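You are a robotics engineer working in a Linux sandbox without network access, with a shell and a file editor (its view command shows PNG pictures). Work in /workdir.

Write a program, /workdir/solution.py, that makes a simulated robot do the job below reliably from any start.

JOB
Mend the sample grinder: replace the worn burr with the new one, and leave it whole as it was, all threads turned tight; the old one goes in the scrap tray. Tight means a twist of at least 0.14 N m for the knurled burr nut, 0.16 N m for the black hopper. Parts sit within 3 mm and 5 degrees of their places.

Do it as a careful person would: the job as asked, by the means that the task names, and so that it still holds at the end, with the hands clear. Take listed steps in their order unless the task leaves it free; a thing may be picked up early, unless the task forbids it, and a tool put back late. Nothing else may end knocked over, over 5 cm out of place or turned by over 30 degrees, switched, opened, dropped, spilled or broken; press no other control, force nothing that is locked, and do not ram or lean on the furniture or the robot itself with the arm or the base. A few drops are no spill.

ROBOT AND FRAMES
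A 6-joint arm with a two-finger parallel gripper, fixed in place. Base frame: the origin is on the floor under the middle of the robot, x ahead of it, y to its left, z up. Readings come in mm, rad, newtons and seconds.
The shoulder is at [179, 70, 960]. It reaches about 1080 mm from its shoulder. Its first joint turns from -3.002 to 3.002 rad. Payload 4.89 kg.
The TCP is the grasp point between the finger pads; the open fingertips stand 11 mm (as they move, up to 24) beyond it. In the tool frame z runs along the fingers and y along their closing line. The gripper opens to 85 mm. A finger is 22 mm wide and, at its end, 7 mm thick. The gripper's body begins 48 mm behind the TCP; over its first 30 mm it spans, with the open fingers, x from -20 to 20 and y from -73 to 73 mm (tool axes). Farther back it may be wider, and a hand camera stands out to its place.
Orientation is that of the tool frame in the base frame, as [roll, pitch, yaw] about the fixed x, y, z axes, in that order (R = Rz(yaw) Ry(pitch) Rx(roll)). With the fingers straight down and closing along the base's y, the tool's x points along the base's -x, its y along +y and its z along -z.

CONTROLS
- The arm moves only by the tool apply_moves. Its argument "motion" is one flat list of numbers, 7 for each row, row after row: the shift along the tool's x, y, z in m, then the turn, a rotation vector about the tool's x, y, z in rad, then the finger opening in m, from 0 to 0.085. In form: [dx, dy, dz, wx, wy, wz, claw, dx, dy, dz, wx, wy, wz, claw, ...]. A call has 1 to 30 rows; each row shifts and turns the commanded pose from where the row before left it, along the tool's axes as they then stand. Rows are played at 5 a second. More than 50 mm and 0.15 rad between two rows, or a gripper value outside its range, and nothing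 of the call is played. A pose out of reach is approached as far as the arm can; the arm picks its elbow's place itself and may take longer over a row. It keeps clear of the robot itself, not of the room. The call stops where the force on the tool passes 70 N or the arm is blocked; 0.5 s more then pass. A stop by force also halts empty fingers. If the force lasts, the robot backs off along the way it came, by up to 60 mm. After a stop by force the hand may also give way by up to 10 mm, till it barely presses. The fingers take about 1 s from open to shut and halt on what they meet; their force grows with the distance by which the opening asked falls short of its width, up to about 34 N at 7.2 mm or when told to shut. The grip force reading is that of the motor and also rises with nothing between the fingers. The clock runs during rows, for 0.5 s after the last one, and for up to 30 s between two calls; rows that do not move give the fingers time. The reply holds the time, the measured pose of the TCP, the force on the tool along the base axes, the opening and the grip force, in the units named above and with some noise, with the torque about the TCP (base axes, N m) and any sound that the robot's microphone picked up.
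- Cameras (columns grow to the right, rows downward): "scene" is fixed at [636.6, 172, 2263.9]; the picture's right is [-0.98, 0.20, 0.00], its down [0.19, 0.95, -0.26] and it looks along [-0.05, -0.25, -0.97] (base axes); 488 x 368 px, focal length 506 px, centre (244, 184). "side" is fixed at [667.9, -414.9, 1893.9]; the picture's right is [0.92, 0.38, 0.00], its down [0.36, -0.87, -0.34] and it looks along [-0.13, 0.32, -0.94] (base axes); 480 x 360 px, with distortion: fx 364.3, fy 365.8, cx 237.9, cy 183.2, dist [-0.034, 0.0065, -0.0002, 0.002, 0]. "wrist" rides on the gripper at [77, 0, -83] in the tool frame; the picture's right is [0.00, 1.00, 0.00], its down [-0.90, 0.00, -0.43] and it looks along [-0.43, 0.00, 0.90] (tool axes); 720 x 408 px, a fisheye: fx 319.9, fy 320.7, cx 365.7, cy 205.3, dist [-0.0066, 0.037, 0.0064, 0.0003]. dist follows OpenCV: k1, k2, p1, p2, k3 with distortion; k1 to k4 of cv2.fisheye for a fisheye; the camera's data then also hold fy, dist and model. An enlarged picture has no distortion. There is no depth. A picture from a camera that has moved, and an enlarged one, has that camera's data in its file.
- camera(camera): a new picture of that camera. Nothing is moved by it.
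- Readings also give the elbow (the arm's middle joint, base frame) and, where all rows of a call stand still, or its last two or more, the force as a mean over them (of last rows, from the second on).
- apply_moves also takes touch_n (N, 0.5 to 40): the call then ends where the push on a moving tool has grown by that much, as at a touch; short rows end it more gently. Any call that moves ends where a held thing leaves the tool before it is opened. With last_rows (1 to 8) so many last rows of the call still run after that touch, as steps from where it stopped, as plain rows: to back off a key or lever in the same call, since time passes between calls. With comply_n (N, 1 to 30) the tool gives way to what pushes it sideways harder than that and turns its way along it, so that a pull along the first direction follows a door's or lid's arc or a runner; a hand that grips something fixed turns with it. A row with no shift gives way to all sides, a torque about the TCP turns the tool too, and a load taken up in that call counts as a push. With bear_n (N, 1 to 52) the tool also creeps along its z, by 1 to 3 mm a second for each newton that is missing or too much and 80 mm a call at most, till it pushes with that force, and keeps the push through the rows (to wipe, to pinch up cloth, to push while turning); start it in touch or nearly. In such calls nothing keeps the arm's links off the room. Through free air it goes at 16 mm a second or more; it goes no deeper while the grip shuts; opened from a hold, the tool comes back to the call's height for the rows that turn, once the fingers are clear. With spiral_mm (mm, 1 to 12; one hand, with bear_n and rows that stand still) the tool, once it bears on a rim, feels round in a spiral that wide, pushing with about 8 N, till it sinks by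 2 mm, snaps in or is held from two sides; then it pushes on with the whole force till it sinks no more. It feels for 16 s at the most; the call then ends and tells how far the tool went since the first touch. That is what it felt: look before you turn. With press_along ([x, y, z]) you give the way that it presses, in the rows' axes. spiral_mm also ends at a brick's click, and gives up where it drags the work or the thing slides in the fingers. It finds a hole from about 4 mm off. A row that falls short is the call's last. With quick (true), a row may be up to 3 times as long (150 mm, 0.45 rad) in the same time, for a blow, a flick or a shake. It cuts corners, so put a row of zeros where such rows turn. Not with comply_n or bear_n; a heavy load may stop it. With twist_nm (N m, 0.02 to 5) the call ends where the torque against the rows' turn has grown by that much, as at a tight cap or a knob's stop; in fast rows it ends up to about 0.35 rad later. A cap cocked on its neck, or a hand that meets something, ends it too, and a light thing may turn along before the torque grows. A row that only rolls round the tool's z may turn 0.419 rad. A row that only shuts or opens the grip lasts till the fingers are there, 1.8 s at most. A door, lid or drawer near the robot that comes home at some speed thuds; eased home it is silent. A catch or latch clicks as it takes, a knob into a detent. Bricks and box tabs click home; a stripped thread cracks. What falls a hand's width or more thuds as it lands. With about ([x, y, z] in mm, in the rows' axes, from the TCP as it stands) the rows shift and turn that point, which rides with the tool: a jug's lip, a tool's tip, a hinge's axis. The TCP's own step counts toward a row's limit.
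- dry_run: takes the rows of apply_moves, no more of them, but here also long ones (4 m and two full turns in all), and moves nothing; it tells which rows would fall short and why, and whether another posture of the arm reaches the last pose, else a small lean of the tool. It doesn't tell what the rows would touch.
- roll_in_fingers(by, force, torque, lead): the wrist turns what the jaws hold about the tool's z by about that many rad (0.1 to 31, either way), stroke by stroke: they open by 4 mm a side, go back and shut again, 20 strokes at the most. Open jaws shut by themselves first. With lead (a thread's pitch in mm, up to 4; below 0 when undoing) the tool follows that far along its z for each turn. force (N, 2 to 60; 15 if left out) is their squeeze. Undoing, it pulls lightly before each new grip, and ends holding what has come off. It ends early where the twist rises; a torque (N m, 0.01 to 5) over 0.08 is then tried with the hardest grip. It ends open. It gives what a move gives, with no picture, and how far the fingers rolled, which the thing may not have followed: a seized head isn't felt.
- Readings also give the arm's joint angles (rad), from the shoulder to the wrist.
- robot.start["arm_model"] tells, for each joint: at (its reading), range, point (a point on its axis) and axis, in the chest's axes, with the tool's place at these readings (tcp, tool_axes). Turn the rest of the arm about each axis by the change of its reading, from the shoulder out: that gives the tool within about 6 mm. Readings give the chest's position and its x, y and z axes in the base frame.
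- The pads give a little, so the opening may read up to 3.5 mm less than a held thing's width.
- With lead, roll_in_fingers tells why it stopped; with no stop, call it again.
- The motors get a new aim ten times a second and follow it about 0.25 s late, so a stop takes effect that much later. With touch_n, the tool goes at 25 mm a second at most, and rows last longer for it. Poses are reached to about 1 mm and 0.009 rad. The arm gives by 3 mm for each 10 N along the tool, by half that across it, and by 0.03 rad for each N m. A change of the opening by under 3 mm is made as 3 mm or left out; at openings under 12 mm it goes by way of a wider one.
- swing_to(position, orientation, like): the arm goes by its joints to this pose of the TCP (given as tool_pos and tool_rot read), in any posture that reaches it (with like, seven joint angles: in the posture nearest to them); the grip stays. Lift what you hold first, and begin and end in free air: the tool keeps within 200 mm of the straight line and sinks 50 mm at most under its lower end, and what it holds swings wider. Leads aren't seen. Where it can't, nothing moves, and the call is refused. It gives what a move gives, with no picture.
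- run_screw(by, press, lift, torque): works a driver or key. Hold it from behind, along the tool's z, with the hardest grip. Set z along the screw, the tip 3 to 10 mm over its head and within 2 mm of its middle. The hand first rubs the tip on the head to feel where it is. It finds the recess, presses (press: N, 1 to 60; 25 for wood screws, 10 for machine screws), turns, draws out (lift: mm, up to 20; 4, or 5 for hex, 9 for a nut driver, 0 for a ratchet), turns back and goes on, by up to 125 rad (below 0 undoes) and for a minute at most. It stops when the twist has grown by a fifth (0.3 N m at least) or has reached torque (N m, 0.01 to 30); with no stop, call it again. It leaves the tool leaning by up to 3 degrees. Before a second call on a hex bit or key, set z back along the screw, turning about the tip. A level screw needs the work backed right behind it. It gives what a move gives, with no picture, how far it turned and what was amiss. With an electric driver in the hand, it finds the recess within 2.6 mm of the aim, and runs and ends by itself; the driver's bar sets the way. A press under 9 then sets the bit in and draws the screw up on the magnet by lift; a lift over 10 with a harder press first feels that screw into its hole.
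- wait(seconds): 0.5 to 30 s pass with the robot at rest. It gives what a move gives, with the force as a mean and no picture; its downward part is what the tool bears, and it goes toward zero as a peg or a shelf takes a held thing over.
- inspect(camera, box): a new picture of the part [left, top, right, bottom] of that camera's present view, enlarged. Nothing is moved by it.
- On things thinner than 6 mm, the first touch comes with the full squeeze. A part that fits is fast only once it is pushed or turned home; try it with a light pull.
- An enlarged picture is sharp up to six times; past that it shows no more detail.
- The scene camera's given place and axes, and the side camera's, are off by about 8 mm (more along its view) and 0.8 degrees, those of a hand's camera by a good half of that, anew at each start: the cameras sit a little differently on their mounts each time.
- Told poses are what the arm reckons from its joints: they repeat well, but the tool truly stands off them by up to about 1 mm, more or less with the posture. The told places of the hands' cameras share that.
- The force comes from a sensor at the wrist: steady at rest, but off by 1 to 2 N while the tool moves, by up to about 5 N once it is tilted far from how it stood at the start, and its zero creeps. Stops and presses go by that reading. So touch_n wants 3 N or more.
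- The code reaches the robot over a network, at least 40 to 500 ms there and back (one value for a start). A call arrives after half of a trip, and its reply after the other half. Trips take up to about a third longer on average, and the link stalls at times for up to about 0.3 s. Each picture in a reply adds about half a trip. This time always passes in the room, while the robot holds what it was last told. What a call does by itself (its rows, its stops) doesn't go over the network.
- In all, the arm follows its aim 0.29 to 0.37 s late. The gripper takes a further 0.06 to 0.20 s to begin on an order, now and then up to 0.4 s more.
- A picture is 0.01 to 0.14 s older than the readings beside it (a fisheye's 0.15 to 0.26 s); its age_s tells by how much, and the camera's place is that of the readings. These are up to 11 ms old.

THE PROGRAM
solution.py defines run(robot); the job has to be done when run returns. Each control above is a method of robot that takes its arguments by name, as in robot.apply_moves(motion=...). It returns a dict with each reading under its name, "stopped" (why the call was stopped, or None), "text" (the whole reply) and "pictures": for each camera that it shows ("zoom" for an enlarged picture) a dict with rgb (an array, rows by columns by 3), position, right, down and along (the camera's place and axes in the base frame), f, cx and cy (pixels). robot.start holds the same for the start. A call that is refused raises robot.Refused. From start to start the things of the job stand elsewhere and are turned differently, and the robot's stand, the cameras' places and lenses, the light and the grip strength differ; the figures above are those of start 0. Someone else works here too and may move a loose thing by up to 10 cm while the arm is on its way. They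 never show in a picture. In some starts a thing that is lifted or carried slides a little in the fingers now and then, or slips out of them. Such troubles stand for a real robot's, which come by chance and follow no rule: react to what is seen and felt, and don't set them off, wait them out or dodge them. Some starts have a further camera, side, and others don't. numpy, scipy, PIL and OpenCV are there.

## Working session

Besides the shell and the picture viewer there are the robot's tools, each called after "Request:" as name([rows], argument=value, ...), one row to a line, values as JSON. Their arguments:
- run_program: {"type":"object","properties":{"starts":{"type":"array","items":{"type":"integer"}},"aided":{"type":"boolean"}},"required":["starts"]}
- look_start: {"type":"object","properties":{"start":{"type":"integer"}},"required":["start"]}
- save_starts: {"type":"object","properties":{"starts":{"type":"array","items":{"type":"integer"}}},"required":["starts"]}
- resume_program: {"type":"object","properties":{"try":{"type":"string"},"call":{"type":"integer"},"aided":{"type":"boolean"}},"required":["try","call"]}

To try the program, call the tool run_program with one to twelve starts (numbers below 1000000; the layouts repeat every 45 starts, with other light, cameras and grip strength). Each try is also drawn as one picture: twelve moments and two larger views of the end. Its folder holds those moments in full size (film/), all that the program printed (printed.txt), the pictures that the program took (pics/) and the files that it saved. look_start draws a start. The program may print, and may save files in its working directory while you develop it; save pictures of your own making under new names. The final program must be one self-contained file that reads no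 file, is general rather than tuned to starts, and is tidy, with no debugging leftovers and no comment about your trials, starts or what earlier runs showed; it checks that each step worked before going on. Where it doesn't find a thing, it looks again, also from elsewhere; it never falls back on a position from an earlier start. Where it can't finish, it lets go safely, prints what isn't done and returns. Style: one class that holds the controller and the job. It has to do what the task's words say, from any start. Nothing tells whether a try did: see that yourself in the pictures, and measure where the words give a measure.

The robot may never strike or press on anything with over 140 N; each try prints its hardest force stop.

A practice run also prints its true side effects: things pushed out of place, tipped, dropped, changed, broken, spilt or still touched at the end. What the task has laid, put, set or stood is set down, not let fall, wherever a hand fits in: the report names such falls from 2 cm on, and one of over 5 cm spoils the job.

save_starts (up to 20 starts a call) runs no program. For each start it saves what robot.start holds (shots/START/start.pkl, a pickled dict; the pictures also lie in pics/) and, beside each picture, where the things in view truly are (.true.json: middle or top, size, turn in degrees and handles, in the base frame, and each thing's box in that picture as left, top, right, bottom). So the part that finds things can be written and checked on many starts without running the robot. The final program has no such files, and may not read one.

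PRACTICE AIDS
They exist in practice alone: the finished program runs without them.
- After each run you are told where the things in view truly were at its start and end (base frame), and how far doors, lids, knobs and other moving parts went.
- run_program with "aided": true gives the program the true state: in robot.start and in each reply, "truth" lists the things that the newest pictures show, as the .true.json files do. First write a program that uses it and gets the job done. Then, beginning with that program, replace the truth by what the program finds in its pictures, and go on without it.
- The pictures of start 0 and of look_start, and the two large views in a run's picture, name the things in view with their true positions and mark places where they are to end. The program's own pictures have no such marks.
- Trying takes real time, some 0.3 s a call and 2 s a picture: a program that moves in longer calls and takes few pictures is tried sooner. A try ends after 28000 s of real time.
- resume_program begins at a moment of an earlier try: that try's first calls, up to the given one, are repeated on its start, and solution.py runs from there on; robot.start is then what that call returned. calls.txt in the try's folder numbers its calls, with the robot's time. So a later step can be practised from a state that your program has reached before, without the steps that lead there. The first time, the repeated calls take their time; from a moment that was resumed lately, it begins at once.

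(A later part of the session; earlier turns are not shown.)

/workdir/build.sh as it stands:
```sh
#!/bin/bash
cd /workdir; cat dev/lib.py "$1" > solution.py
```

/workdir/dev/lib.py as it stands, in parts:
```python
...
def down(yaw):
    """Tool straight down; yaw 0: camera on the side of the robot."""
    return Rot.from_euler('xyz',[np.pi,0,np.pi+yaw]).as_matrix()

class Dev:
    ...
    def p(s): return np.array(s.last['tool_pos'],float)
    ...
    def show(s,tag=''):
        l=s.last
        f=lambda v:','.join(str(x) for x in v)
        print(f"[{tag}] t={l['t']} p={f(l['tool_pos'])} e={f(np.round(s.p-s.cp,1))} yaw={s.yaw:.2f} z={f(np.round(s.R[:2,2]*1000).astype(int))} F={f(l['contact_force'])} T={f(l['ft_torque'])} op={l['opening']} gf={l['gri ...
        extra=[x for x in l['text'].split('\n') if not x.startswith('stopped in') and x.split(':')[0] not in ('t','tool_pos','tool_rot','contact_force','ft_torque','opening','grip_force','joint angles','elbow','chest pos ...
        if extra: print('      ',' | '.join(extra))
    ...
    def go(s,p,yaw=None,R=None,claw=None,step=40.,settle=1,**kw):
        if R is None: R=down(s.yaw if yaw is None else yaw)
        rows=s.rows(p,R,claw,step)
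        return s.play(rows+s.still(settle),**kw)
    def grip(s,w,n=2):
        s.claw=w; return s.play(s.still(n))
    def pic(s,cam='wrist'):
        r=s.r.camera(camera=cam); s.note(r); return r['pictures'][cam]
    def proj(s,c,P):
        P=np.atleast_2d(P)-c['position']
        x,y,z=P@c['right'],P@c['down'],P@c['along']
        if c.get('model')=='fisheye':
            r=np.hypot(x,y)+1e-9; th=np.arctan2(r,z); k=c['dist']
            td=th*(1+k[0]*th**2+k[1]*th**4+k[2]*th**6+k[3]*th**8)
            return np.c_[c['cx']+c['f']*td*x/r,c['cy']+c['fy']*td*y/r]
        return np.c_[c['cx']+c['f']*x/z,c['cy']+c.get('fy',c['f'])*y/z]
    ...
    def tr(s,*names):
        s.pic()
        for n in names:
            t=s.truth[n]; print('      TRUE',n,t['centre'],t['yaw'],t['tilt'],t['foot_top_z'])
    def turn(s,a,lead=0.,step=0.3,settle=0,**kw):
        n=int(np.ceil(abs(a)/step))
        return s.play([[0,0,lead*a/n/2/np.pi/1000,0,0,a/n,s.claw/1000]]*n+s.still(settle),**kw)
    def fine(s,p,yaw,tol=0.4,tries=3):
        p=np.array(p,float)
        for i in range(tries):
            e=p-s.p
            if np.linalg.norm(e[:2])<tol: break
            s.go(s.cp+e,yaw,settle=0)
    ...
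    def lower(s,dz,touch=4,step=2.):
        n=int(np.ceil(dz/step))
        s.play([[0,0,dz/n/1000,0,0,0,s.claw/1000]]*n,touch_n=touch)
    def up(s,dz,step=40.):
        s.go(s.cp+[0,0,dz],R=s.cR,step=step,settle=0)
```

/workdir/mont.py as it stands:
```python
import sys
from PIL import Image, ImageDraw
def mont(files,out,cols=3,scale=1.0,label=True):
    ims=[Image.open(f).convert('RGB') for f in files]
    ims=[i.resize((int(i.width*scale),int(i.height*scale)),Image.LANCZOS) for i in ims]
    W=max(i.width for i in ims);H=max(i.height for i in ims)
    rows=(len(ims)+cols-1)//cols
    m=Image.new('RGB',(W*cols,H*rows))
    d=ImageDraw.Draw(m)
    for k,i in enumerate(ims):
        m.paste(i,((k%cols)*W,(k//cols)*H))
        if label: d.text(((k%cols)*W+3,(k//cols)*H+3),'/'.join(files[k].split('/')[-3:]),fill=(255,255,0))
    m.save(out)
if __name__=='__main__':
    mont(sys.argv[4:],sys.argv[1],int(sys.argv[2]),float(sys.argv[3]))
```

Request:
resume_program(try="007_start0", call=152, aided=true)

```text
start 0: the program ran to its end; ended at 326 s after 53 calls; force stops 0; side effects: none; picture: runs/008_start0/film.png
truly, at the start (base frame, mm): sample grinder middle [604.0, -240.0, 999.0], turned -179.0 degrees; new burr middle [485.0, -97.0, 922.0], turned -167.0 degrees; red cutting ring middle [605.0, -262.0, 1061.0], turned -179.0 degrees; knurled burr nut middle [605.0, -262.0, 1084.0], turned -179.0 degrees; black hopper middle [605.0, -262.0, 1088.0], turned -179.0 degrees; worn burr middle [605.0, -262.0, 1065.0], turned -179.0 degrees; scrap top [790.0, -180.0, 914.0], turned -153.0 degrees
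truly, at the end (base frame, mm): sample grinder middle [604.0, -240.0, 999.0], turned -179.0 degrees; new burr middle [605.0, -262.0, 1065.0], turned -167.0 degrees; red cutting ring middle [620.0, -80.0, 926.0], turned -179.0 degrees; knurled burr nut middle [604.0, -262.0, 1085.0], turned 98.0 degrees; black hopper middle [718.0, -90.0, 952.0], turned 173.0 degrees; worn burr middle [790.0, -180.0, 926.0], turned -180.0 degrees; scrap top [790.0, -180.0, 914.0], turned -153.0 degrees; grinder leaflet middle [652.0, -485.0, 1043.0], turned -176.0 degrees; scrap tray middle [790.0, -180.0, 921.0], turned -153.0 degrees; top sink unit drawer middle [846.0, -272.0, 777.0], slid to 0.0 (shut 0.0, open 475.0)
truly, parts that move: top sink unit drawer slides from 0 (shut) to 475 (open) mm: 0 at the start, 0 to 0 on the way, 0 at the end; second sink unit drawer slides from 0 (shut) to 475 (open) mm: 0 at the start, 0 to 0 on the way, 0 at the end
[burr in] t=236.2 p=604.8,-262.6,1083.1 e=-0.0,-0.2,0.0 yaw=0.00 z=-2,1 F=0.6,-0.4,-0.3 T=0.05,0.06,0.01 op=33.5 gf=33.7 STOP=stopped in row 22: the force on the tool changed by as much as was ask
      TRUE new burr [605.0, -263.0, 1065.0] -167.0 0 [1053.0, 1077.0]
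      TRUE new burr [605.0, -263.0, 1065.0] -167.0 0 [1053.0, 1077.0]
[nut] t=247.1 p=500.0,-196.6,936.3 e=0.0,0.4,0.3 yaw=0.00 z=-2,1 F=0.0,-0.2,0.5 T=-0.01,-0.01,0.01 op=20.0 gf=34.1
[over] t=254.6 p=604.9,-262.0,1118.0 e=-0.1,0.0,0.0 yaw=2.00 z=-1,-2 F=-0.3,-0.5,-0.1 T=0.07,-0.03,0.01 op=20.0 gf=33.3
      TRUE knurled burr nut [604.0, -261.0, 1099.0] -138.0 0 [1091.0, 1107.0]
[touch] t=257.2 p=605.3,-262.6,1111.0 e=0.3,-0.6,0.0 yaw=2.00 z=0,-4 F=-0.2,-2.1,0.3 T=0.03,-0.1,0.01 op=20.0 gf=33.2 STOP=stopped in row 8: the force on the tool changed by as much as was aske
      TRUE knurled burr nut [604.0, -262.0, 1092.0] -138.0 0 [1084.0, 1099.0]
[stroke] t=261.8 p=605.7,-262.1,1110.0 e=0.7,-0.1,-0.0 yaw=-2.80 z=-3,1 F=3.6,-2.0,-1.4 T=0.15,-0.03,0.02 op=20.0 gf=33.6
      TRUE knurled burr nut [604.0, -262.0, 1091.0] -52.0 0 [1084.0, 1099.0]
[stroke] t=272.6 p=605.0,-262.0,1109.3 e=0.0,0.0,0.2 yaw=-2.80 z=-2,1 F=-0.5,-0.4,0.0 T=0.06,-0.04,0.03 op=20.8 gf=34.0
      TRUE knurled burr nut [604.0, -262.0, 1090.0] 32.0 0 [1083.0, 1098.0]
[stroke] t=282.7 p=605.0,-262.0,1108.2 e=0.0,0.0,0.1 yaw=-2.80 z=-2,1 F=0.3,-0.8,0.3 T=0.1,0.05,0.03 op=20.8 gf=33.9
      TRUE knurled burr nut [604.0, -262.0, 1089.0] 118.0 0 [1082.0, 1097.0]
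[stroke] t=292.4 p=604.9,-262.2,1106.9 e=-0.1,-0.2,-0.3 yaw=-2.80 z=-5,0 F=-0.7,-3.7,0.4 T=0.27,-0.02,0.02 op=20.0 gf=33.5
      TRUE knurled burr nut [604.0, -262.0, 1088.0] -158.0 0 [1081.0, 1096.0]
[stroke] t=302.1 p=604.9,-262.3,1105.7 e=-0.1,-0.3,-0.5 yaw=-2.80 z=-3,3 F=-0.2,-1.2,0.3 T=0.12,0.0,0.02 op=20.8 gf=33.7
      TRUE knurled burr nut [604.0, -262.0, 1087.0] -73.0 0 [1080.0, 1095.0]
[stroke] t=311.5 p=604.7,-262.2,1104.3 e=-0.3,-0.2,-1.0 yaw=-2.81 z=-1,-2 F=-1.0,-3.4,-0.1 T=0.08,0.1,0.02 op=20.3 gf=34.0
      TRUE knurled burr nut [604.0, -262.0, 1086.0] 14.0 0 [1079.0, 1094.0]
[stroke] t=321.5 p=604.5,-262.4,1103.0 e=-0.5,-0.4,-1.3 yaw=-2.81 z=-6,2 F=-0.1,-4.2,0.0 T=0.15,0.01,0.03 op=20.3 gf=33.7
      TRUE knurled burr nut [604.0, -262.0, 1085.0] 98.0 0 [1078.0, 1093.0]
```

```bash
cd /workdir; R=$(ls -d runs/* | tail -1); echo $R; head -8 $R/printed.txt | grep -v '^ *stopped'| cut -c1-170; tail -2 $R/calls.txt
```

```text
runs/008_start0
[burr in] t=236.2 p=604.8,-262.6,1083.1 e=-0.0,-0.2,0.0 yaw=0.00 z=-2,1 F=0.6,-0.4,-0.3 T=0.05,0.06,0.01 op=33.5 gf=33.7 STOP=stopped in row 22: the force on the tool cha
      TRUE new burr [605.0, -263.0, 1065.0] -167.0 0 [1053.0, 1077.0]
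      TRUE new burr [605.0, -263.0, 1065.0] -167.0 0 [1053.0, 1077.0]
[nut] t=247.1 p=500.0,-196.6,936.3 e=0.0,0.4,0.3 yaw=0.00 z=-2,1 F=0.0,-0.2,0.5 T=-0.01,-0.01,0.01 op=20.0 gf=34.1
[over] t=254.6 p=604.9,-262.0,1118.0 e=-0.1,0.0,0.0 yaw=2.00 z=-1,-2 F=-0.3,-0.5,-0.1 T=0.07,-0.03,0.01 op=20.0 gf=33.3
      TRUE knurled burr nut [604.0, -261.0, 1099.0] -138.0 0 [1091.0, 1107.0]
[touch] t=257.2 p=605.3,-262.6,1111.0 e=0.3,-0.6,0.0 yaw=2.00 z=0,-4 F=-0.2,-2.1,0.3 T=0.03,-0.1,0.01 op=20.0 gf=33.2 STOP=stopped in row 8: the force on the tool changed
      TRUE knurled burr nut [604.0, -262.0, 1092.0] -138.0 0 [1084.0, 1099.0]
204 323.0 s apply_moves
205 326.2 s apply_moves
```

```bash
cd /workdir; cat > dev/e7.py <<'E'
def run(robot):
    d=Dev(robot); d.claw=30
    x,y=605,-262
    d.go([x,y,1103],2.0)
    for k in range(2):
        d.grip(5,1)
        d.turn(4.4,1.25,0.2,twist_nm=0.06); d.show('stroke'); d.tr('knurled burr nut')
        if d.last['stopped']: break
        d.grip(30,1); d.turn(-4.4,0,0.4)
    d.grip(30,1); d.go([x,y,1102.5],1.0); d.grip(5,1); d.show('regrip')
    for i in range(10):
        d.turn(0.04,0,0.02); d.show('small')
        if d.last['ft_torque'][2]>0.36: break
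    d.tr('knurled burr nut','sample grinder')
    d.grip(30,1); d.up(60); d.go([620,-80,1160],0,claw=70); d.go([620,-80,943],0); d.grip(35,1); d.show('ring')
    d.up(200); d.go([x,y,1143],0); d.go([x,y,1128],0); d.fine([x,y,1128],0); d.lower(58,4); d.show('ring in'); d.tr('red cutting ring')
    d.grip(70,1); d.up(60); d.tr('red cutting ring')
    d.go([x,y,1220],0,claw=80); d.go([718,-90,1220],0); d.go([718,-90,983],0); d.grip(40,1); d.show('hopper')
    d.up(230); d.go([x,y,1213],2.0); d.go([x,y,1170],2.0); d.fine([x,y,1170],2.0); d.tr('black hopper'); d.lower(58,4); d.show('hopper on'); d.tr('black hopper')
    for k in range(5):
        d.grip(40,1)
        d.turn(4.4,2.,0.2,twist_nm=0.08); d.show('stroke'); d.tr('black hopper')
        if d.last['stopped']: break
        d.grip(72,1); d.turn(-4.4,0,0.4)
    for i in range(10):
        d.turn(0.03,0,0.015); d.show('small')
        if d.last['ft_torque'][2]>0.4: break
    d.tr('black hopper','sample grinder')
E
./build.sh dev/e7.py
```

```text
(no output)
```

Request:
resume_program(try="008_start0", call=205, aided=true)

```text
start 0: the program ran to its end; ended at 453 s after 71 calls; force stops 0; side effects: sg hopper is still touched; picture: runs/009_start0/film.png
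truly, at the start (base frame, mm): sample grinder middle [604.0, -240.0, 999.0], turned -179.0 degrees; new burr middle [485.0, -97.0, 922.0], turned -167.0 degrees; red cutting ring middle [605.0, -262.0, 1061.0], turned -179.0 degrees; knurled burr nut middle [605.0, -262.0, 1084.0], turned -179.0 degrees; black hopper middle [605.0, -262.0, 1088.0], turned -179.0 degrees; worn burr middle [605.0, -262.0, 1065.0], turned -179.0 degrees; scrap top [790.0, -180.0, 914.0], turned -153.0 degrees
truly, at the end (base frame, mm): sample grinder middle [604.0, -240.0, 999.0], turned -179.0 degrees; red cutting ring middle [604.0, -262.0, 1061.0], turned -179.0 degrees; knurled burr nut middle [604.0, -262.0, 1084.0], turned -149.0 degrees; black hopper middle [604.0, -262.0, 1089.0], turned -73.0 degrees; worn burr middle [790.0, -180.0, 926.0], turned -180.0 degrees; scrap top [790.0, -180.0, 914.0], turned -153.0 degrees; grinder leaflet middle [652.0, -485.0, 1043.0], turned -176.0 degrees; scrap tray middle [790.0, -180.0, 921.0], turned -153.0 degrees; top sink unit drawer middle [846.0, -272.0, 777.0], slid to 0.0 (shut 0.0, open 475.0)
truly, parts that move: top sink unit drawer slides from 0 (shut) to 475 (open) mm: 0 at the start, 0 to 0 on the way, 0 at the end; second sink unit drawer slides from 0 (shut) to 475 (open) mm: 0 at the start, 0 to 0 on the way, 0 at the end
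0, 1061.0] -179.0 0 [1045.0, 1077.0]
[hopper] t=390.9 p=717.9,-89.2,984.0 e=-0.1,0.8,1.0 yaw=-0.00 z=4,4 F=-0.6,-0.9,0.6 T=0.11,-0.06,0.01 op=57.7 gf=34.2
      TRUE black hopper [604.0, -260.0, 1139.0] -73.0 0 [1096.0, 1182.0]
[hopper on] t=407.4 p=605.3,-263.2,1123.8 e=-0.3,-1.5,0.0 yaw=2.00 z=1,2 F=-1.4,-4.0,-2.2 T=0.0,-0.01,0.0 op=57.7 gf=33.8 STOP=stopped in row 25: the force on the tool changed by as much as was ask
      TRUE black hopper [604.0, -262.0, 1093.0] -73.0 0 [1050.0, 1135.0]
[stroke] t=414.7 p=605.5,-261.3,1122.5 e=-0.1,0.4,0.1 yaw=-2.40 z=8,2 F=0.0,-1.7,0.3 T=0.16,-0.03,0.04 op=57.7 gf=33.2
      TRUE black hopper [604.0, -262.0, 1091.0] 35.0 0 [1049.0, 1134.0]
[stroke] t=427.5 p=604.9,-262.1,1121.4 e=-0.7,-0.4,0.4 yaw=-2.40 z=4,2 F=-0.7,-4.3,5.0 T=0.18,-0.06,0.03 op=56.7 gf=33.6
      TRUE black hopper [604.0, -262.0, 1090.0] 143.0 0 [1047.0, 1132.0]
[stroke] t=439.9 p=604.7,-262.6,1119.3 e=-0.9,-0.9,0.0 yaw=-1.48 z=6,0 F=0.0,-0.5,-0.1 T=0.01,-0.04,-0.16 op=58.0 gf=33.4 STOP=stopped in row 20: the torque grew by the amount asked; the commanded 
      TRUE black hopper [604.0, -262.0, 1089.0] -56.0 0 [1046.0, 1131.0]
[small] t=441.3 p=604.7,-262.6,1119.3 e=-0.9,-0.9,0.0 yaw=-1.50 z=6,0 F=-0.5,0.1,-0.5 T=-0.04,-0.05,0.16 op=58.0 gf=33.6
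[small] t=442.5 p=604.7,-262.6,1119.3 e=-0.9,-0.9,0.0 yaw=-1.53 z=6,0 F=-0.5,-0.2,-0.2 T=0.0,-0.05,0.18 op=58.0 gf=34.0
[small] t=443.7 p=604.6,-262.6,1119.3 e=-1.0,-0.9,0.0 yaw=-1.56 z=4,0 F=-0.1,-0.6,-0.5 T=0.06,0.02,0.2 op=58.0 gf=33.6
[small] t=444.9 p=604.6,-262.6,1119.3 e=-1.0,-0.9,0.0 yaw=-1.59 z=4,0 F=-0.2,-0.4,0.1 T=0.04,0.0,0.22 op=58.0 gf=33.6
[small] t=446.1 p=604.6,-262.6,1119.3 e=-1.0,-0.9,0.0 yaw=-1.62 z=4,0 F=0.1,-1.1,0.1 T=0.14,0.05,0.24 op=58.0 gf=33.5
[small] t=447.4 p=604.6,-262.6,1119.3 e=-1.0,-0.9,0.0 yaw=-1.65 z=4,0 F=-0.3,-0.9,-0.5 T=0.11,0.0,0.25 op=58.0 gf=33.9
[small] t=448.6 p=604.6,-262.6,1119.3 e=-1.0,-0.9,0.0 yaw=-1.68 z=3,0 F=-0.2,-0.7,-0.5 T=0.08,0.0,0.28 op=58.0 gf=33.4
[small] t=449.9 p=604.6,-262.6,1119.2 e=-1.0,-0.9,-0.1 yaw=-1.71 z=4,-1 F=-0.6,-1.0,-0.4 T=0.13,-0.05,0.3 op=58.0 gf=33.9
[small] t=451.1 p=604.6,-262.6,1119.2 e=-1.0,-0.9,-0.1 yaw=-1.74 z=4,-1 F=-0.6,-0.7,-0.9 T=0.07,-0.05,0.3 op=58.0 gf=33.6
[small] t=452.3 p=604.6,-262.6,1119.2 e=-1.0,-0.9,-0.1 yaw=-1.77 z=4,-1 F=-0.1,-0.8,-0.8 T=0.1,0.01,0.3 op=58.0 gf=33.6
      TRUE black hopper [604.0, -262.0, 1089.0] -73.0 0 [1046.0, 1131.0]
      TRUE sample grinder [604.0, -240.0, 999.0] -179.0 0 [910.0, 1088.0]
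```

```bash
cd /workdir; R=$(ls -d runs/* | tail -1); echo $R; head -24 $R/printed.txt | grep -v '^ *stopped'| cut -c1-170; tail -2 $R/calls.txt
```

```text
runs/009_start0
[stroke] t=336.0 p=605.1,-262.0,1102.3 e=0.1,0.0,0.0 yaw=-2.13 z=3,6 F=-0.3,-0.6,-0.8 T=0.09,-0.05,-0.08 op=20.8 gf=34.1 STOP=stopped in row 22: the torque grew by the am
      TRUE knurled burr nut [604.0, -262.0, 1084.0] -138.0 0 [1077.0, 1092.0]
[regrip] t=344.7 p=605.1,-262.0,1102.2 e=0.1,0.0,-0.3 yaw=1.00 z=4,3 F=-0.3,-1.2,0.3 T=0.19,0.0,0.0 op=20.8 gf=33.9
[small] t=345.9 p=605.1,-262.0,1102.2 e=0.1,0.0,-0.3 yaw=0.97 z=4,3 F=0.1,-1.0,-0.4 T=0.12,0.04,0.09 op=20.8 gf=34.2
[small] t=347.2 p=605.1,-262.0,1102.2 e=0.1,0.0,-0.3 yaw=0.93 z=4,3 F=0.3,-1.3,-0.4 T=0.17,0.07,0.11 op=20.8 gf=33.9
[small] t=348.4 p=605.1,-262.1,1102.2 e=0.1,-0.1,-0.3 yaw=0.89 z=3,4 F=-0.1,-0.4,0.4 T=0.05,0.0,0.14 op=20.8 gf=33.6
[small] t=349.6 p=605.1,-262.1,1102.2 e=0.1,-0.1,-0.3 yaw=0.85 z=4,4 F=-0.5,-0.8,0.6 T=0.09,-0.06,0.15 op=20.8 gf=33.7
[small] t=350.8 p=605.2,-262.1,1102.2 e=0.2,-0.1,-0.3 yaw=0.81 z=3,4 F=-0.2,0.3,-0.1 T=-0.02,0.03,0.18 op=20.8 gf=33.4
[small] t=352.0 p=605.2,-262.0,1102.2 e=0.2,0.0,-0.3 yaw=0.76 z=5,5 F=-0.3,-1.5,-0.5 T=0.24,0.01,0.12 op=20.8 gf=34.2
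[small] t=353.2 p=605.2,-262.0,1102.2 e=0.2,0.0,-0.3 yaw=0.73 z=6,4 F=0.5,-1.4,-0.2 T=0.17,0.06,0.11 op=20.8 gf=33.6
[small] t=354.4 p=605.3,-262.0,1102.2 e=0.3,0.0,-0.3 yaw=0.68 z=5,5 F=0.1,-0.6,-0.1 T=0.09,0.04,0.1 op=20.8 gf=33.6
[small] t=355.6 p=605.3,-262.0,1102.2 e=0.3,0.0,-0.3 yaw=0.64 z=6,4 F=-0.7,-0.2,0.1 T=0.06,-0.04,0.05 op=20.3 gf=33.5
[small] t=356.9 p=605.3,-262.0,1102.2 e=0.3,0.0,-0.3 yaw=0.61 z=6,3 F=0.7,-0.4,0.1 T=0.04,0.07,0.05 op=20.3 gf=33.5
      TRUE knurled burr nut [604.0, -262.0, 1084.0] -149.0 0 [1077.0, 1092.0]
      TRUE sample grinder [604.0, -240.0, 999.0] -179.0 0 [910.0, 1088.0]
[ring] t=365.6 p=621.1,-78.8,943.6 e=1.1,1.2,0.6 yaw=-0.00 z=4,4 F=0.1,-1.3,0.9 T=0.14,0.02,0.0 op=52.0 gf=33.8
[ring in] t=379.9 p=605.3,-261.9,1078.6 e=0.5,-0.3,0.0 yaw=-0.00 z=4,2 F=-0.2,-0.8,-0.4 T=0.1,-0.03,0.02 op=52.0 gf=33.3 STOP=stopped in row 28: the force on the tool cha
      TRUE red cutting ring [604.0, -262.0, 1061.0] -179.0 0 [1045.0, 1077.0]
      TRUE red cutting ring [604.0, -262.0, 1061.0] -179.0 0 [1045.0, 1077.0]
[hopper] t=390.9 p=717.9,-89.2,984.0 e=-0.1,0.8,1.0 yaw=-0.00 z=4,4 F=-0.6,-0.9,0.6 T=0.11,-0.06,0.01 op=57.7 gf=34.2
      TRUE black hopper [604.0, -260.0, 1139.0] -73.0 0 [1096.0, 1182.0]
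[hopper on] t=407.4 p=605.3,-263.2,1123.8 e=-0.3,-1.5,0.0 yaw=2.00 z=1,2 F=-1.4,-4.0,-2.2 T=0.0,-0.01,0.0 op=57.7 gf=33.8 STOP=stopped in row 25: the force on the tool ch
      TRUE black hopper [604.0, -262.0, 1093.0] -73.0 0 [1050.0, 1135.0]
[stroke] t=414.7 p=605.5,-261.3,1122.5 e=-0.1,0.4,0.1 yaw=-2.40 z=8,2 F=0.0,-1.7,0.3 T=0.16,-0.03,0.04 op=57.7 gf=33.2
275 452.3 s apply_moves
276 452.5 s camera
```

```bash
cd /workdir
python3 - <<'E'
import json,pickle,glob,numpy as np
for s in range(20):
    st=pickle.load(open(f'/workdir/shots/{s}/start.pkl','rb'))
    T={}
    for f in glob.glob(f'/workdir/shots/{s}/pics/*.true.json'):
        for t in json.load(open(f))['things']: T[t['name']]=np.array(t.get('centre') or t.get('top'))
    c=st['pictures']['scene']; C=c['position']+c['along']*(910-c['position'][2])/c['along'][2]
    w=st['pictures']['wrist']
    print(s,C[:2].round(),'hop',(T['black hopper']-C)[:2].round(),'burr',(T['new burr']-C)[:2].round(),'tray',(T['scrap']-C)[:2].round(),'cam z',c['position'][2],c['f'],'| wrist',w['f'],w['cx'],w['cy'],w['rgb'].shape,int(w['rgb'].mean()), st['joint angles'])
E
```

```text
0 [ 563. -183.] hop [ 42. -79.] burr [-78.  86.] tray [227.   3.] cam z 2263.9 505.5 | wrist 319.9 365.7 205.3 (408, 720, 3) 100 [-1.037, -0.351, 0.0, 1.491, 1.141, 1.567, -1.035]
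1 [ 496. -275.] hop [ 162. -127.] burr [54. 80.] tray [261.  54.] cam z 1974.2 426.1 | wrist 319.9 365.7 205.3 (408, 720, 3) 96 [-1.419, -0.051, 0.0, 1.14, 1.089, 1.569, -1.419]
2 [ 608. -156.] hop [ 62. -91.] burr [-50.  68.] tray [292. -78.] cam z 1981.9 449.8 | wrist 319.9 365.7 205.3 (408, 720, 3) 117 [-1.065, -0.178, 0.0, 1.272, 1.094, 1.571, -1.065]
3 [ 629. -100.] hop [ -61. -142.] burr [-191. -192.] tray [102. -12.] cam z 1908.6 414.9 | wrist 319.9 365.7 205.3 (408, 720, 3) 127 [-1.051, 0.061, 0.0, 1.192, 1.255, 1.571, -1.051]
4 [ 675. -291.] hop [ 59. -70.] burr [-100.  162.] tray [250.  56.] cam z 1986.7 396.0 | wrist 319.9 365.7 205.3 (408, 720, 3) 124 [-1.22, -0.087, 0.0, 1.196, 1.108, 1.569, -1.22]
5 [ 603. -235.] hop [ 94. -97.] burr [-65. -95.] tray [251. -65.] cam z 1930.5 425.1 | wrist 319.9 365.7 205.3 (408, 720, 3) 110 [-1.143, -0.29, 0.0, 1.312, 1.025, 1.571, -1.141]
6 [ 655. -104.] hop [  -9. -174.] burr [-11.  29.] tray [ 211. -135.] cam z 1959.1 397.7 | wrist 319.9 365.7 205.3 (408, 720, 3) 113 [-0.11, -0.195, 0.0, 1.48, 1.285, 1.571, -0.11]
7 [ 551. -114.] hop [  98. -249.] burr [ 97. -52.] tray [208. -51.] cam z 1788.2 364.0 | wrist 319.9 365.7 205.3 (408, 720, 3) 93 [-0.721, -0.344, 0.0, 1.421, 1.077, 1.571, -0.721]
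8 [ 598. -247.] hop [-30. -87.] burr [-151.   78.] tray [215. -39.] cam z 1985.4 461.1 | wrist 319.9 365.7 205.3 (408, 720, 3) 126 [-1.148, -0.272, 0.0, 1.267, 0.995, 1.571, -1.15]
9 [ 494. -384.] hop [291.  45.] burr [-40.  -2.] tray [108. 135.] cam z 1792.3 505.5 | wrist 319.9 365.7 205.3 (408, 720, 3) 100 [-0.93, -0.354, 0.0, 1.484, 1.129, 1.571, -0.93]
10 [ 805. -227.] hop [-57. -94.] burr [-178.  -19.] tray [ 102. -114.] cam z 2030.3 505.5 | wrist 319.9 365.7 205.3 (408, 720, 3) 105 [-1.475, -0.229, 0.0, 1.215, 0.986, 1.571, -1.475]
11 [726. -39.] hop [  42. -213.] burr [ -69. -102.] tray [ 225. -124.] cam z 2021.0 368.6 | wrist 319.9 365.7 205.3 (408, 720, 3) 126 [0.016, -0.311, 0.0, 1.33, 1.023, 1.569, 0.017]
12 [ 531. -284.] hop [  67. -105.] burr [-27.  19.] tray [244.  28.] cam z 1997.3 489.2 | wrist 319.9 365.7 205.3 (408, 720, 3) 87 [-1.592, -0.115, 0.0, 1.47, 1.356, 1.569, -1.592]
13 [ 519. -300.] hop [132.  -6.] burr [12. 78.] tray [305.  27.] cam z 2321.7 505.5 | wrist 319.9 365.7 205.3 (408, 720, 3) 85 [-1.538, -0.127, 0.0, 1.211, 1.084, 1.571, -1.538]
14 [ 617. -206.] hop [-152.  -69.] burr [ 62. 103.] tray [-25.  54.] cam z 1937.8 501.0 | wrist 319.9 365.7 205.3 (408, 720, 3) 125 [-1.197, -0.042, 0.0, 1.265, 1.223, 1.571, -1.197]
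15 [ 633. -126.] hop [ 141. -195.] burr [15. 22.] tray [123.  20.] cam z 1955.7 425.6 | wrist 319.9 365.7 205.3 (408, 720, 3) 95 [-0.246, -0.22, 0.0, 1.395, 1.175, 1.571, -0.244]
16 [ 579. -198.] hop [ -47. -124.] burr [-121.   39.] tray [118.  17.] cam z 1928.5 435.6 | wrist 319.9 365.7 205.3 (408, 720, 3) 101 [-0.368, -0.169, 0.0, 1.36, 1.19, 1.571, -0.368]
17 [ 598. -353.] hop [31. 12.] burr [139. 205.] tray [230.  93.] cam z 1986.5 315.7 | wrist 319.9 365.7 205.3 (408, 720, 3) 88 [-1.623, -0.112, 0.0, 1.466, 1.358, 1.569, -1.621]
18 [ 578. -136.] hop [  80. -136.] burr [76. 57.] tray [ 233. -112.] cam z 1957.6 429.2 | wrist 319.9 365.7 205.3 (408, 720, 3) 102 [-0.822, -0.325, 0.0, 1.372, 1.049, 1.571, -0.822]
19 [ 842. -291.] hop [-187.  -84.] burr [ -17. -199.] tray [ 27. -39.] cam z 1811.1 505.5 | wrist 319.9 365.7 205.3 (408, 720, 3) 98 [-0.695, -0.216, 0.0, 1.433, 1.216, 1.571, -0.695]
```

```bash
cd /workdir; cat > dev/c1.py <<'E'
import pickle
def run(robot):
    d=Dev(robot); rng=np.random.default_rng(int(robot.start['tool_pos'][0]*10)); out={}
    H=d.T('black hopper'); B=d.T('new burr'); S=d.T('scrap')
    def at(P,yaw,off,z):
        R=down(yaw); p=np.array([P[0],P[1],z])-R[:,0]*off[0]-R[:,1]*off[1]
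        d.go(p,yaw,settle=2)
    def zoom(P,half):
        R=d.R; c=dict(robot.start['pictures']['wrist']); c['position']=d.p+R@[77,0,-83]
        c['right']=R[:,1]; c['down']=R@[-.9014,0,-.4329]; c['along']=R@[-.4329,0,.9014]
        u,v=d.proj(c,P)[0]
        box=[int(max(0,u-half)),int(max(0,v-half)),int(min(720,u+half)),int(min(408,v+half))]
        r=robot.inspect(camera='wrist',box=box); return dict(r['pictures']['zoom'],tool=(d.p,d.R),box=box)
    def plain(): return dict(d.pic(),tool=(d.p,d.R))
    d.go([d.p[0],d.p[1],max(d.p[2],1280)],0)
    H2=H+np.r_[rng.normal(0,12,2),0]
    at(H2,0,[50,0],1290); out['first']=plain()
    q1=d.last['joint angles'][0]
    out['high']=[]; out['cal']=[]
    N=np.array([H[0],H[1],1092])
    for a,off in zip([2.35,.78,-.78,-2.35],[(20,0),(60,45),(20,0),(60,-45)]):
        at(H,q1+a,off,1265); out['high'].append(plain()); out['cal'].append(zoom(N,45))
    for a,off in zip([-2.35,-.78,.78],[(30,0),(80,0),(30,0)]):
        at(H,q1+a,off,1165); out['cal'].append(zoom(N,55))
    d.go([H[0],H[1],1165],claw=50); d.lower(22,3.5,1.); d.show('touch'); out['touch']=(d.p,d.last['opening'])
    d.go([H[0],H[1],1240],0,claw=85)
    B2=B+np.r_[rng.normal(0,25,2),0]
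    at(B2,0,[50,0],1240); out['burr_high']=plain(); out['burr_high_zoom']=zoom(B+[0,0,12],60)
    at(S,0,[50,0],1240); out['tray_high']=plain()
    out['truth']=d.truth
    pickle.dump(out,open('data.pkl','wb'))
E
./build.sh dev/c1.py
```

```text
(no output)
```

Request:
run_program(starts=[1,3,6,8,9,10,12,14,17,19], aided=true)

```text
start 1: the program ran to its end; ended at 55 s after 29 calls; force stops 0; side effects: none; picture: runs/010_start1/film.png
truly, at the start (base frame, mm): sample grinder middle [658.0, -380.0, 999.0], turned -180.0 degrees; new burr middle [550.0, -195.0, 922.0], turned -132.0 degrees; red cutting ring middle [658.0, -402.0, 1061.0], turned -180.0 degrees; knurled burr nut middle [658.0, -402.0, 1084.0], turned -180.0 degrees; black hopper middle [658.0, -402.0, 1088.0], turned -180.0 degrees; worn burr middle [658.0, -402.0, 1065.0], turned -180.0 degrees; scrap top [757.0, -221.0, 914.0], turned -164.0 degrees
truly, at the end (base frame, mm): sample grinder middle [658.0, -380.0, 999.0], turned -180.0 degrees; new burr middle [550.0, -195.0, 922.0], turned -132.0 degrees; red cutting ring middle [658.0, -402.0, 1061.0], turned -180.0 degrees; knurled burr nut middle [658.0, -402.0, 1084.0], turned -180.0 degrees; black hopper middle [658.0, -402.0, 1088.0], turned -180.0 degrees; worn burr middle [658.0, -402.0, 1065.0], turned -180.0 degrees; scrap top [757.0, -221.0, 914.0], turned -164.0 degrees; scrap tray middle [757.0, -221.0, 921.0], turned -164.0 degrees
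[touch] t=45.6 p=553.4,-400.0,1149.7 e=-104.6,2.0,6.7 yaw=-0.04 z=7,1 F=-0.1,0.1,0.6 T=-0.01,-0.01,0.01 op=50.4 gf=0.0

start 3: the program ran to its end; ended at 41 s after 29 calls; force stops 0; side effects: none; picture: runs/010_start3/film.png
truly, at the start (base frame, mm): sample grinder middle [563.0, -220.0, 999.0], turned -166.0 degrees; new burr middle [438.0, -292.0, 922.0], turned 66.0 degrees; red cutting ring middle [568.0, -242.0, 1061.0], turned -166.0 degrees; knurled burr nut middle [568.0, -242.0, 1084.0], turned -166.0 degrees; black hopper middle [568.0, -242.0, 1088.0], turned -166.0 degrees; worn burr middle [568.0, -242.0, 1065.0], turned -166.0 degrees; scrap top [731.0, -112.0, 914.0], turned -179.0 degrees; grinder leaflet middle [604.0, -437.0, 1043.0], turned -177.0 degrees
truly, at the end (base frame, mm): sample grinder middle [563.0, -220.0, 999.0], turned -166.0 degrees; new burr middle [438.0, -292.0, 922.0], turned 66.0 degrees; red cutting ring middle [568.0, -242.0, 1061.0], turned -166.0 degrees; knurled burr nut middle [568.0, -242.0, 1084.0], turned -166.0 degrees; black hopper middle [568.0, -242.0, 1088.0], turned -166.0 degrees; scrap top [731.0, -112.0, 914.0], turned -179.0 degrees; scrap tray middle [731.0, -112.0, 921.0], turned -179.0 degrees; grinder leaflet middle [604.0, -437.0, 1043.0], turned -177.0 degrees
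truly, parts that move: top sink unit drawer slides from 0 (shut) to 475 (open) mm: 0 at the start, 0 to 0 on the way, 0 at the end
[touch] t=33.5 p=567.2,-241.5,1152.1 e=-0.8,0.5,0.0 yaw=0.15 z=1,-4 F=0.2,-0.6,0.6 T=0.07,0.01,0.0 op=50.4 gf=0.1 STOP=stopped in row 17: the force on the tool changed by as much as was ask

start 6: the program ran to its end; ended at 45 s after 29 calls; force stops 0; side effects: none; picture: runs/010_start6/film.png
truly, at the start (base frame, mm): sample grinder middle [630.0, -262.0, 999.0], turned -136.0 degrees; new burr middle [644.0, -75.0, 922.0], turned -118.0 degrees; red cutting ring middle [646.0, -278.0, 1061.0], turned -136.0 degrees; knurled burr nut middle [646.0, -278.0, 1084.0], turned -136.0 degrees; black hopper middle [646.0, -278.0, 1088.0], turned -136.0 degrees; worn burr middle [646.0, -278.0, 1065.0], turned -136.0 degrees; scrap top [866.0, -239.0, 914.0], turned 155.0 degrees
truly, at the end (base frame, mm): sample grinder middle [630.0, -262.0, 999.0], turned -136.0 degrees; new burr middle [644.0, -75.0, 922.0], turned -118.0 degrees; red cutting ring middle [646.0, -278.0, 1061.0], turned -136.0 degrees; knurled burr nut middle [646.0, -278.0, 1084.0], turned -136.0 degrees; black hopper middle [646.0, -278.0, 1088.0], turned -136.0 degrees; scrap top [866.0, -239.0, 914.0], turned 155.0 degrees; scrap tray middle [866.0, -239.0, 921.0], turned 155.0 degrees; grinder leaflet middle [700.0, -507.0, 1043.0], turned -173.0 degrees
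truly, parts that move: top sink unit drawer slides from 0 (shut) to 475 (open) mm: 0 at the start, 0 to 0 on the way, 0 at the end
[touch] t=38.0 p=638.5,-269.8,1151.6 e=-7.5,8.2,0.0 yaw=0.22 z=3,-3 F=-0.1,-0.6,1.2 T=0.05,-0.04,0.01 op=50.5 gf=0.2 STOP=stopped in row 16: the force on the tool changed by as much as was ask

start 8: the program ran to its end; ended at 44 s after 29 calls; force stops 0; side effects: none; picture: runs/010_start8/film.png
truly, at the start (base frame, mm): sample grinder middle [579.0, -315.0, 999.0], turned 149.0 degrees; new burr middle [447.0, -169.0, 922.0], turned -106.0 degrees; red cutting ring middle [568.0, -334.0, 1061.0], turned 149.0 degrees; knurled burr nut middle [568.0, -334.0, 1084.0], turned 149.0 degrees; black hopper middle [568.0, -334.0, 1088.0], turned 149.0 degrees; worn burr middle [568.0, -334.0, 1065.0], turned 149.0 degrees; scrap top [813.0, -286.0, 914.0], turned 159.0 degrees
truly, at the end (base frame, mm): sample grinder middle [579.0, -315.0, 999.0], turned 149.0 degrees; new burr middle [447.0, -169.0, 922.0], turned -106.0 degrees; red cutting ring middle [568.0, -334.0, 1061.0], turned 149.0 degrees; knurled burr nut middle [568.0, -334.0, 1084.0], turned 149.0 degrees; black hopper middle [568.0, -334.0, 1088.0], turned 149.0 degrees; scrap top [813.0, -286.0, 914.0], turned 159.0 degrees; scrap tray middle [813.0, -286.0, 921.0], turned 159.0 degrees; grinder leaflet middle [670.0, -618.0, 1043.0], turned 179.0 degrees
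[touch] t=35.9 p=568.1,-333.6,1152.3 e=0.1,0.4,0.0 yaw=0.03 z=-2,-4 F=-0.5,0.4,2.0 T=-0.03,-0.08,0.0 op=50.4 gf=0.3 STOP=stopped in row 16: the force on the tool changed by as much as was ask

start 9: the program crashed; ended at 18 s after 15 calls; force stops 0; side effects: none; picture: runs/010_start9/film.png
truly, at the start (base frame, mm): sample grinder middle [782.0, -317.0, 999.0], turned -174.0 degrees; new burr middle [454.0, -386.0, 922.0], turned 140.0 degrees; red cutting ring middle [785.0, -339.0, 1061.0], turned -174.0 degrees; knurled burr nut middle [785.0, -339.0, 1084.0], turned -174.0 degrees; black hopper middle [785.0, -339.0, 1088.0], turned -174.0 degrees; worn burr middle [785.0, -339.0, 1065.0], turned -174.0 degrees; scrap top [602.0, -249.0, 914.0], turned 150.0 degrees
truly, at the end (base frame, mm): sample grinder middle [782.0, -317.0, 999.0], turned -174.0 degrees; new burr middle [454.0, -386.0, 922.0], turned 140.0 degrees; red cutting ring middle [785.0, -339.0, 1061.0], turned -174.0 degrees; knurled burr nut middle [785.0, -339.0, 1084.0], turned -174.0 degrees; black hopper middle [785.0, -339.0, 1088.0], turned -174.0 degrees; worn burr middle [785.0, -339.0, 1065.0], turned -174.0 degrees; scrap top [602.0, -249.0, 914.0], turned 150.0 degrees; scrap tray middle [602.0, -249.0, 921.0], turned 150.0 degrees; grinder leaflet middle [664.0, -605.0, 1043.0], turned -176.0 degrees
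Traceback (most recent call last):
  File "solution.py", line 127, in run
    at(H,q1+a,off,1265); out['high'].append(plain()); out['cal'].append(zoom(N,45))
                                                                        ~~~~^^^^^^
  File "solution.py", line 118, in zoom
    r=robot.inspect(camera='wrist',box=box); return dict(r['pictures']['zoom'],tool=(d.p,d.R),box=box)
Refused: -29 is not a number from 0 to 408

start 10: the program crashed; ended at 26 s after 15 calls; force stops 0; side effects: none; picture: runs/010_start10/film.png
truly, at the start (base frame, mm): sample grinder middle [749.0, -298.0, 999.0], turned 177.0 degrees; new burr middle [627.0, -246.0, 922.0], turned 57.0 degrees; red cutting ring middle [748.0, -321.0, 1061.0], turned 177.0 degrees; knurled burr nut middle [748.0, -321.0, 1084.0], turned 177.0 degrees; black hopper middle [748.0, -321.0, 1088.0], turned 177.0 degrees; worn burr middle [748.0, -321.0, 1065.0], turned 177.0 degrees; scrap top [907.0, -341.0, 914.0], turned -172.0 degrees
truly, at the end (base frame, mm): sample grinder middle [749.0, -298.0, 999.0], turned 177.0 degrees; new burr middle [627.0, -246.0, 922.0], turned 57.0 degrees; red cutting ring middle [748.0, -321.0, 1061.0], turned 177.0 degrees; knurled burr nut middle [748.0, -321.0, 1084.0], turned 177.0 degrees; black hopper middle [748.0, -321.0, 1088.0], turned 177.0 degrees; worn burr middle [748.0, -321.0, 1065.0], turned 177.0 degrees; scrap top [907.0, -341.0, 914.0], turned -172.0 degrees; grinder leaflet middle [743.0, -584.0, 1043.0], turned 176.0 degrees
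Traceback (most recent call last):
  File "solution.py", line 127, in run
    at(H,q1+a,off,1265); out['high'].append(plain()); out['cal'].append(zoom(N,45))
                                                                        ~~~~^^^^^^
  File "solution.py", line 118, in zoom
    r=robot.inspect(camera='wrist',box=box); return dict(r['pictures']['zoom'],tool=(d.p,d.R),box=box)
Refused: -28 is not a number from 0 to 408

start 12: the program ran to its end; ended at 47 s after 29 calls; force stops 0; side effects: none; picture: runs/010_start12/film.png
truly, at the start (base frame, mm): sample grinder middle [597.0, -367.0, 999.0], turned -179.0 degrees; new burr middle [504.0, -265.0, 922.0], turned -96.0 degrees; red cutting ring middle [598.0, -389.0, 1061.0], turned -179.0 degrees; knurled burr nut middle [598.0, -389.0, 1084.0], turned -179.0 degrees; black hopper middle [598.0, -389.0, 1088.0], turned -179.0 degrees; scrap top [775.0, -256.0, 914.0], turned 173.0 degrees
truly, at the end (base frame, mm): sample grinder middle [597.0, -367.0, 999.0], turned -179.0 degrees; new burr middle [504.0, -265.0, 922.0], turned -96.0 degrees; red cutting ring middle [598.0, -389.0, 1061.0], turned -179.0 degrees; knurled burr nut middle [598.0, -389.0, 1084.0], turned -179.0 degrees; black hopper middle [598.0, -389.0, 1088.0], turned -179.0 degrees; scrap top [775.0, -256.0, 914.0], turned 173.0 degrees; scrap tray middle [775.0, -256.0, 921.0], turned 173.0 degrees; grinder leaflet middle [690.0, -565.0, 1043.0], turned 180.0 degrees
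[touch] t=38.9 p=581.1,-391.3,1151.6 e=-16.9,-2.3,0.0 yaw=0.12 z=6,-3 F=0.2,-0.7,0.7 T=0.15,0.04,0.03 op=50.5 gf=0.2 STOP=stopped in row 13: the force on the tool changed by as much as was ask

start 14: the program ran to its end; ended at 40 s after 29 calls; force stops 0; side effects: none; picture: runs/010_start14/film.png
truly, at the start (base frame, mm): sample grinder middle [464.0, -253.0, 999.0], turned -178.0 degrees; new burr middle [679.0, -103.0, 922.0], turned 166.0 degrees; red cutting ring middle [465.0, -276.0, 1061.0], turned -178.0 degrees; knurled burr nut middle [465.0, -275.0, 1084.0], turned -178.0 degrees; black hopper middle [465.0, -275.0, 1088.0], turned -178.0 degrees; worn burr middle [465.0, -276.0, 1065.0], turned -178.0 degrees; scrap top [592.0, -152.0, 914.0], turned 93.0 degrees; grinder leaflet middle [604.0, -500.0, 1043.0], turned -174.0 degrees
truly, at the end (base frame, mm): sample grinder middle [464.0, -253.0, 999.0], turned -178.0 degrees; new burr middle [679.0, -103.0, 922.0], turned 166.0 degrees; red cutting ring middle [465.0, -276.0, 1061.0], turned -178.0 degrees; knurled burr nut middle [465.0, -275.0, 1084.0], turned -178.0 degrees; black hopper middle [465.0, -275.0, 1088.0], turned -178.0 degrees; scrap top [592.0, -152.0, 914.0], turned 93.0 degrees; scrap tray middle [592.0, -152.0, 921.0], turned 93.0 degrees; grinder leaflet middle [604.0, -500.0, 1043.0], turned -174.0 degrees
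[touch] t=33.2 p=465.1,-274.4,1151.9 e=0.1,0.6,0.0 yaw=-0.03 z=2,1 F=0.2,0.5,0.4 T=-0.07,0.02,-0.01 op=50.4 gf=0.5 STOP=stopped in row 16: the force on the tool changed by as much as was ask

start 17: the program ran to its end; ended at 42 s after 29 calls; force stops 0; side effects: none; picture: runs/010_start17/film.png
truly, at the start (base frame, mm): sample grinder middle [637.0, -320.0, 999.0], turned 158.0 degrees; new burr middle [737.0, -148.0, 922.0], turned 81.0 degrees; red cutting ring middle [629.0, -341.0, 1061.0], turned 158.0 degrees; knurled burr nut middle [629.0, -341.0, 1084.0], turned 158.0 degrees; black hopper middle [629.0, -341.0, 1088.0], turned 158.0 degrees; worn burr middle [629.0, -341.0, 1065.0], turned 158.0 degrees; scrap top [828.0, -260.0, 914.0], turned -151.0 degrees
truly, at the end (base frame, mm): sample grinder middle [637.0, -320.0, 999.0], turned 158.0 degrees; new burr middle [737.0, -148.0, 922.0], turned 81.0 degrees; red cutting ring middle [629.0, -341.0, 1061.0], turned 158.0 degrees; knurled burr nut middle [629.0, -341.0, 1084.0], turned 158.0 degrees; black hopper middle [629.0, -341.0, 1088.0], turned 158.0 degrees; worn burr middle [629.0, -341.0, 1065.0], turned 158.0 degrees; scrap top [828.0, -260.0, 914.0], turned -151.0 degrees; scrap tray middle [828.0, -260.0, 921.0], turned -151.0 degrees; grinder leaflet middle [704.0, -552.0, 1043.0], turned -176.0 degrees
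[touch] t=36.3 p=590.1,-347.5,1140.6 e=-38.9,-6.5,-2.4 yaw=0.03 z=0,-2 F=-0.2,-0.5,0.3 T=0.06,-0.02,0.0 op=50.5 gf=0.1

start 19: the program ran to its end; ended at 46 s after 29 calls; force stops 0; side effects: none; picture: runs/010_start19/film.png
truly, at the start (base frame, mm): sample grinder middle [659.0, -352.0, 999.0], turned 171.0 degrees; new burr middle [825.0, -490.0, 922.0], turned -162.0 degrees; red cutting ring middle [655.0, -375.0, 1061.0], turned 171.0 degrees; knurled burr nut middle [655.0, -375.0, 1084.0], turned 171.0 degrees; black hopper middle [655.0, -375.0, 1088.0], turned 171.0 degrees; scrap top [869.0, -330.0, 914.0], turned 178.0 degrees
truly, at the end (base frame, mm): sample grinder middle [659.0, -352.0, 999.0], turned 171.0 degrees; new burr middle [825.0, -490.0, 922.0], turned -162.0 degrees; red cutting ring middle [655.0, -375.0, 1061.0], turned 171.0 degrees; knurled burr nut middle [655.0, -375.0, 1084.0], turned 171.0 degrees; black hopper middle [655.0, -375.0, 1088.0], turned 171.0 degrees; worn burr middle [655.0, -375.0, 1065.0], turned 171.0 degrees; scrap top [869.0, -330.0, 914.0], turned 178.0 degrees; scrap tray middle [869.0, -330.0, 921.0], turned 178.0 degrees; grinder leaflet middle [755.0, -657.0, 1043.0], turned 177.0 degrees
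[touch] t=39.3 p=608.7,-337.6,1140.4 e=-46.3,37.4,-2.6 yaw=0.09 z=2,-1 F=-0.6,0.0,0.2 T=-0.01,-0.1,0.01 op=50.4 gf=0.0
```

```bash
cd /workdir; ls runs/*/data.pkl; cat runs/01*/printed.txt | cut -c1-150
```

```text
runs/010_start1/data.pkl
runs/010_start12/data.pkl
runs/010_start14/data.pkl
runs/010_start17/data.pkl
runs/010_start19/data.pkl
runs/010_start3/data.pkl
runs/010_start6/data.pkl
runs/010_start8/data.pkl
[touch] t=45.6 p=553.4,-400.0,1149.7 e=-104.6,2.0,6.7 yaw=-0.04 z=7,1 F=-0.1,0.1,0.6 T=-0.01,-0.01,0.01 op=50.4 gf=0.0
Traceback (most recent call last):
  File "solution.py", line 127, in run
    at(H,q1+a,off,1265); out['high'].append(plain()); out['cal'].append(zoom(N,45))
                                                                        ~~~~^^^^^^
  File "solution.py", line 118, in zoom
    r=robot.inspect(camera='wrist',box=box); return dict(r['pictures']['zoom'],tool=(d.p,d.R),box=box)
Refused: -28 is not a number from 0 to 408
[touch] t=38.9 p=581.1,-391.3,1151.6 e=-16.9,-2.3,0.0 yaw=0.12 z=6,-3 F=0.2,-0.7,0.7 T=0.15,0.04,0.03 op=50.5 gf=0.2 STOP=stopped in row 13: the force
[touch] t=33.2 p=465.1,-274.4,1151.9 e=0.1,0.6,0.0 yaw=-0.03 z=2,1 F=0.2,0.5,0.4 T=-0.07,0.02,-0.01 op=50.4 gf=0.5 STOP=stopped in row 16: the force o
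[touch] t=36.3 p=590.1,-347.5,1140.6 e=-38.9,-6.5,-2.4 yaw=0.03 z=0,-2 F=-0.2,-0.5,0.3 T=0.06,-0.02,0.0 op=50.5 gf=0.1
[touch] t=39.3 p=608.7,-337.6,1140.4 e=-46.3,37.4,-2.6 yaw=0.09 z=2,-1 F=-0.6,0.0,0.2 T=-0.01,-0.1,0.01 op=50.4 gf=0.0
[touch] t=33.5 p=567.2,-241.5,1152.1 e=-0.8,0.5,0.0 yaw=0.15 z=1,-4 F=0.2,-0.6,0.6 T=0.07,0.01,0.0 op=50.4 gf=0.1 STOP=stopped in row 17: the force on
[touch] t=38.0 p=638.5,-269.8,1151.6 e=-7.5,8.2,0.0 yaw=0.22 z=3,-3 F=-0.1,-0.6,1.2 T=0.05,-0.04,0.01 op=50.5 gf=0.2 STOP=stopped in row 16: the force
[touch] t=35.9 p=568.1,-333.6,1152.3 e=0.1,0.4,0.0 yaw=0.03 z=-2,-4 F=-0.5,0.4,2.0 T=-0.03,-0.08,0.0 op=50.4 gf=0.3 STOP=stopped in row 16: the force 
Traceback (most recent call last):
  File "solution.py", line 127, in run
    at(H,q1+a,off,1265); out['high'].append(plain()); out['cal'].append(zoom(N,45))
                                                                        ~~~~^^^^^^
  File "solution.py", line 118, in zoom
    r=robot.inspect(camera='wrist',box=box); return dict(r['pictures']['zoom'],tool=(d.p,d.R),box=box)
Refused: -29 is not a number from 0 to 408
```

```bash
cd /workdir
python3 - <<'E'
import pickle,cv2,numpy as np
rows=[]
for s in (3,8,14):
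    d=pickle.load(open(f'runs/010_start{s}/data.pkl','rb'))
    rows.append(np.hstack([cv2.resize(c['rgb'],(480,272)) for c in d['high']]))
    z=[cv2.resize(c['rgb'],(240,240)) for c in d['cal']+[d['burr_high_zoom']]]
    rows.append(np.hstack(z))
cv2.imwrite('m.png',np.vstack(rows)[...,::-1])
E
```

```text
(no output)
```

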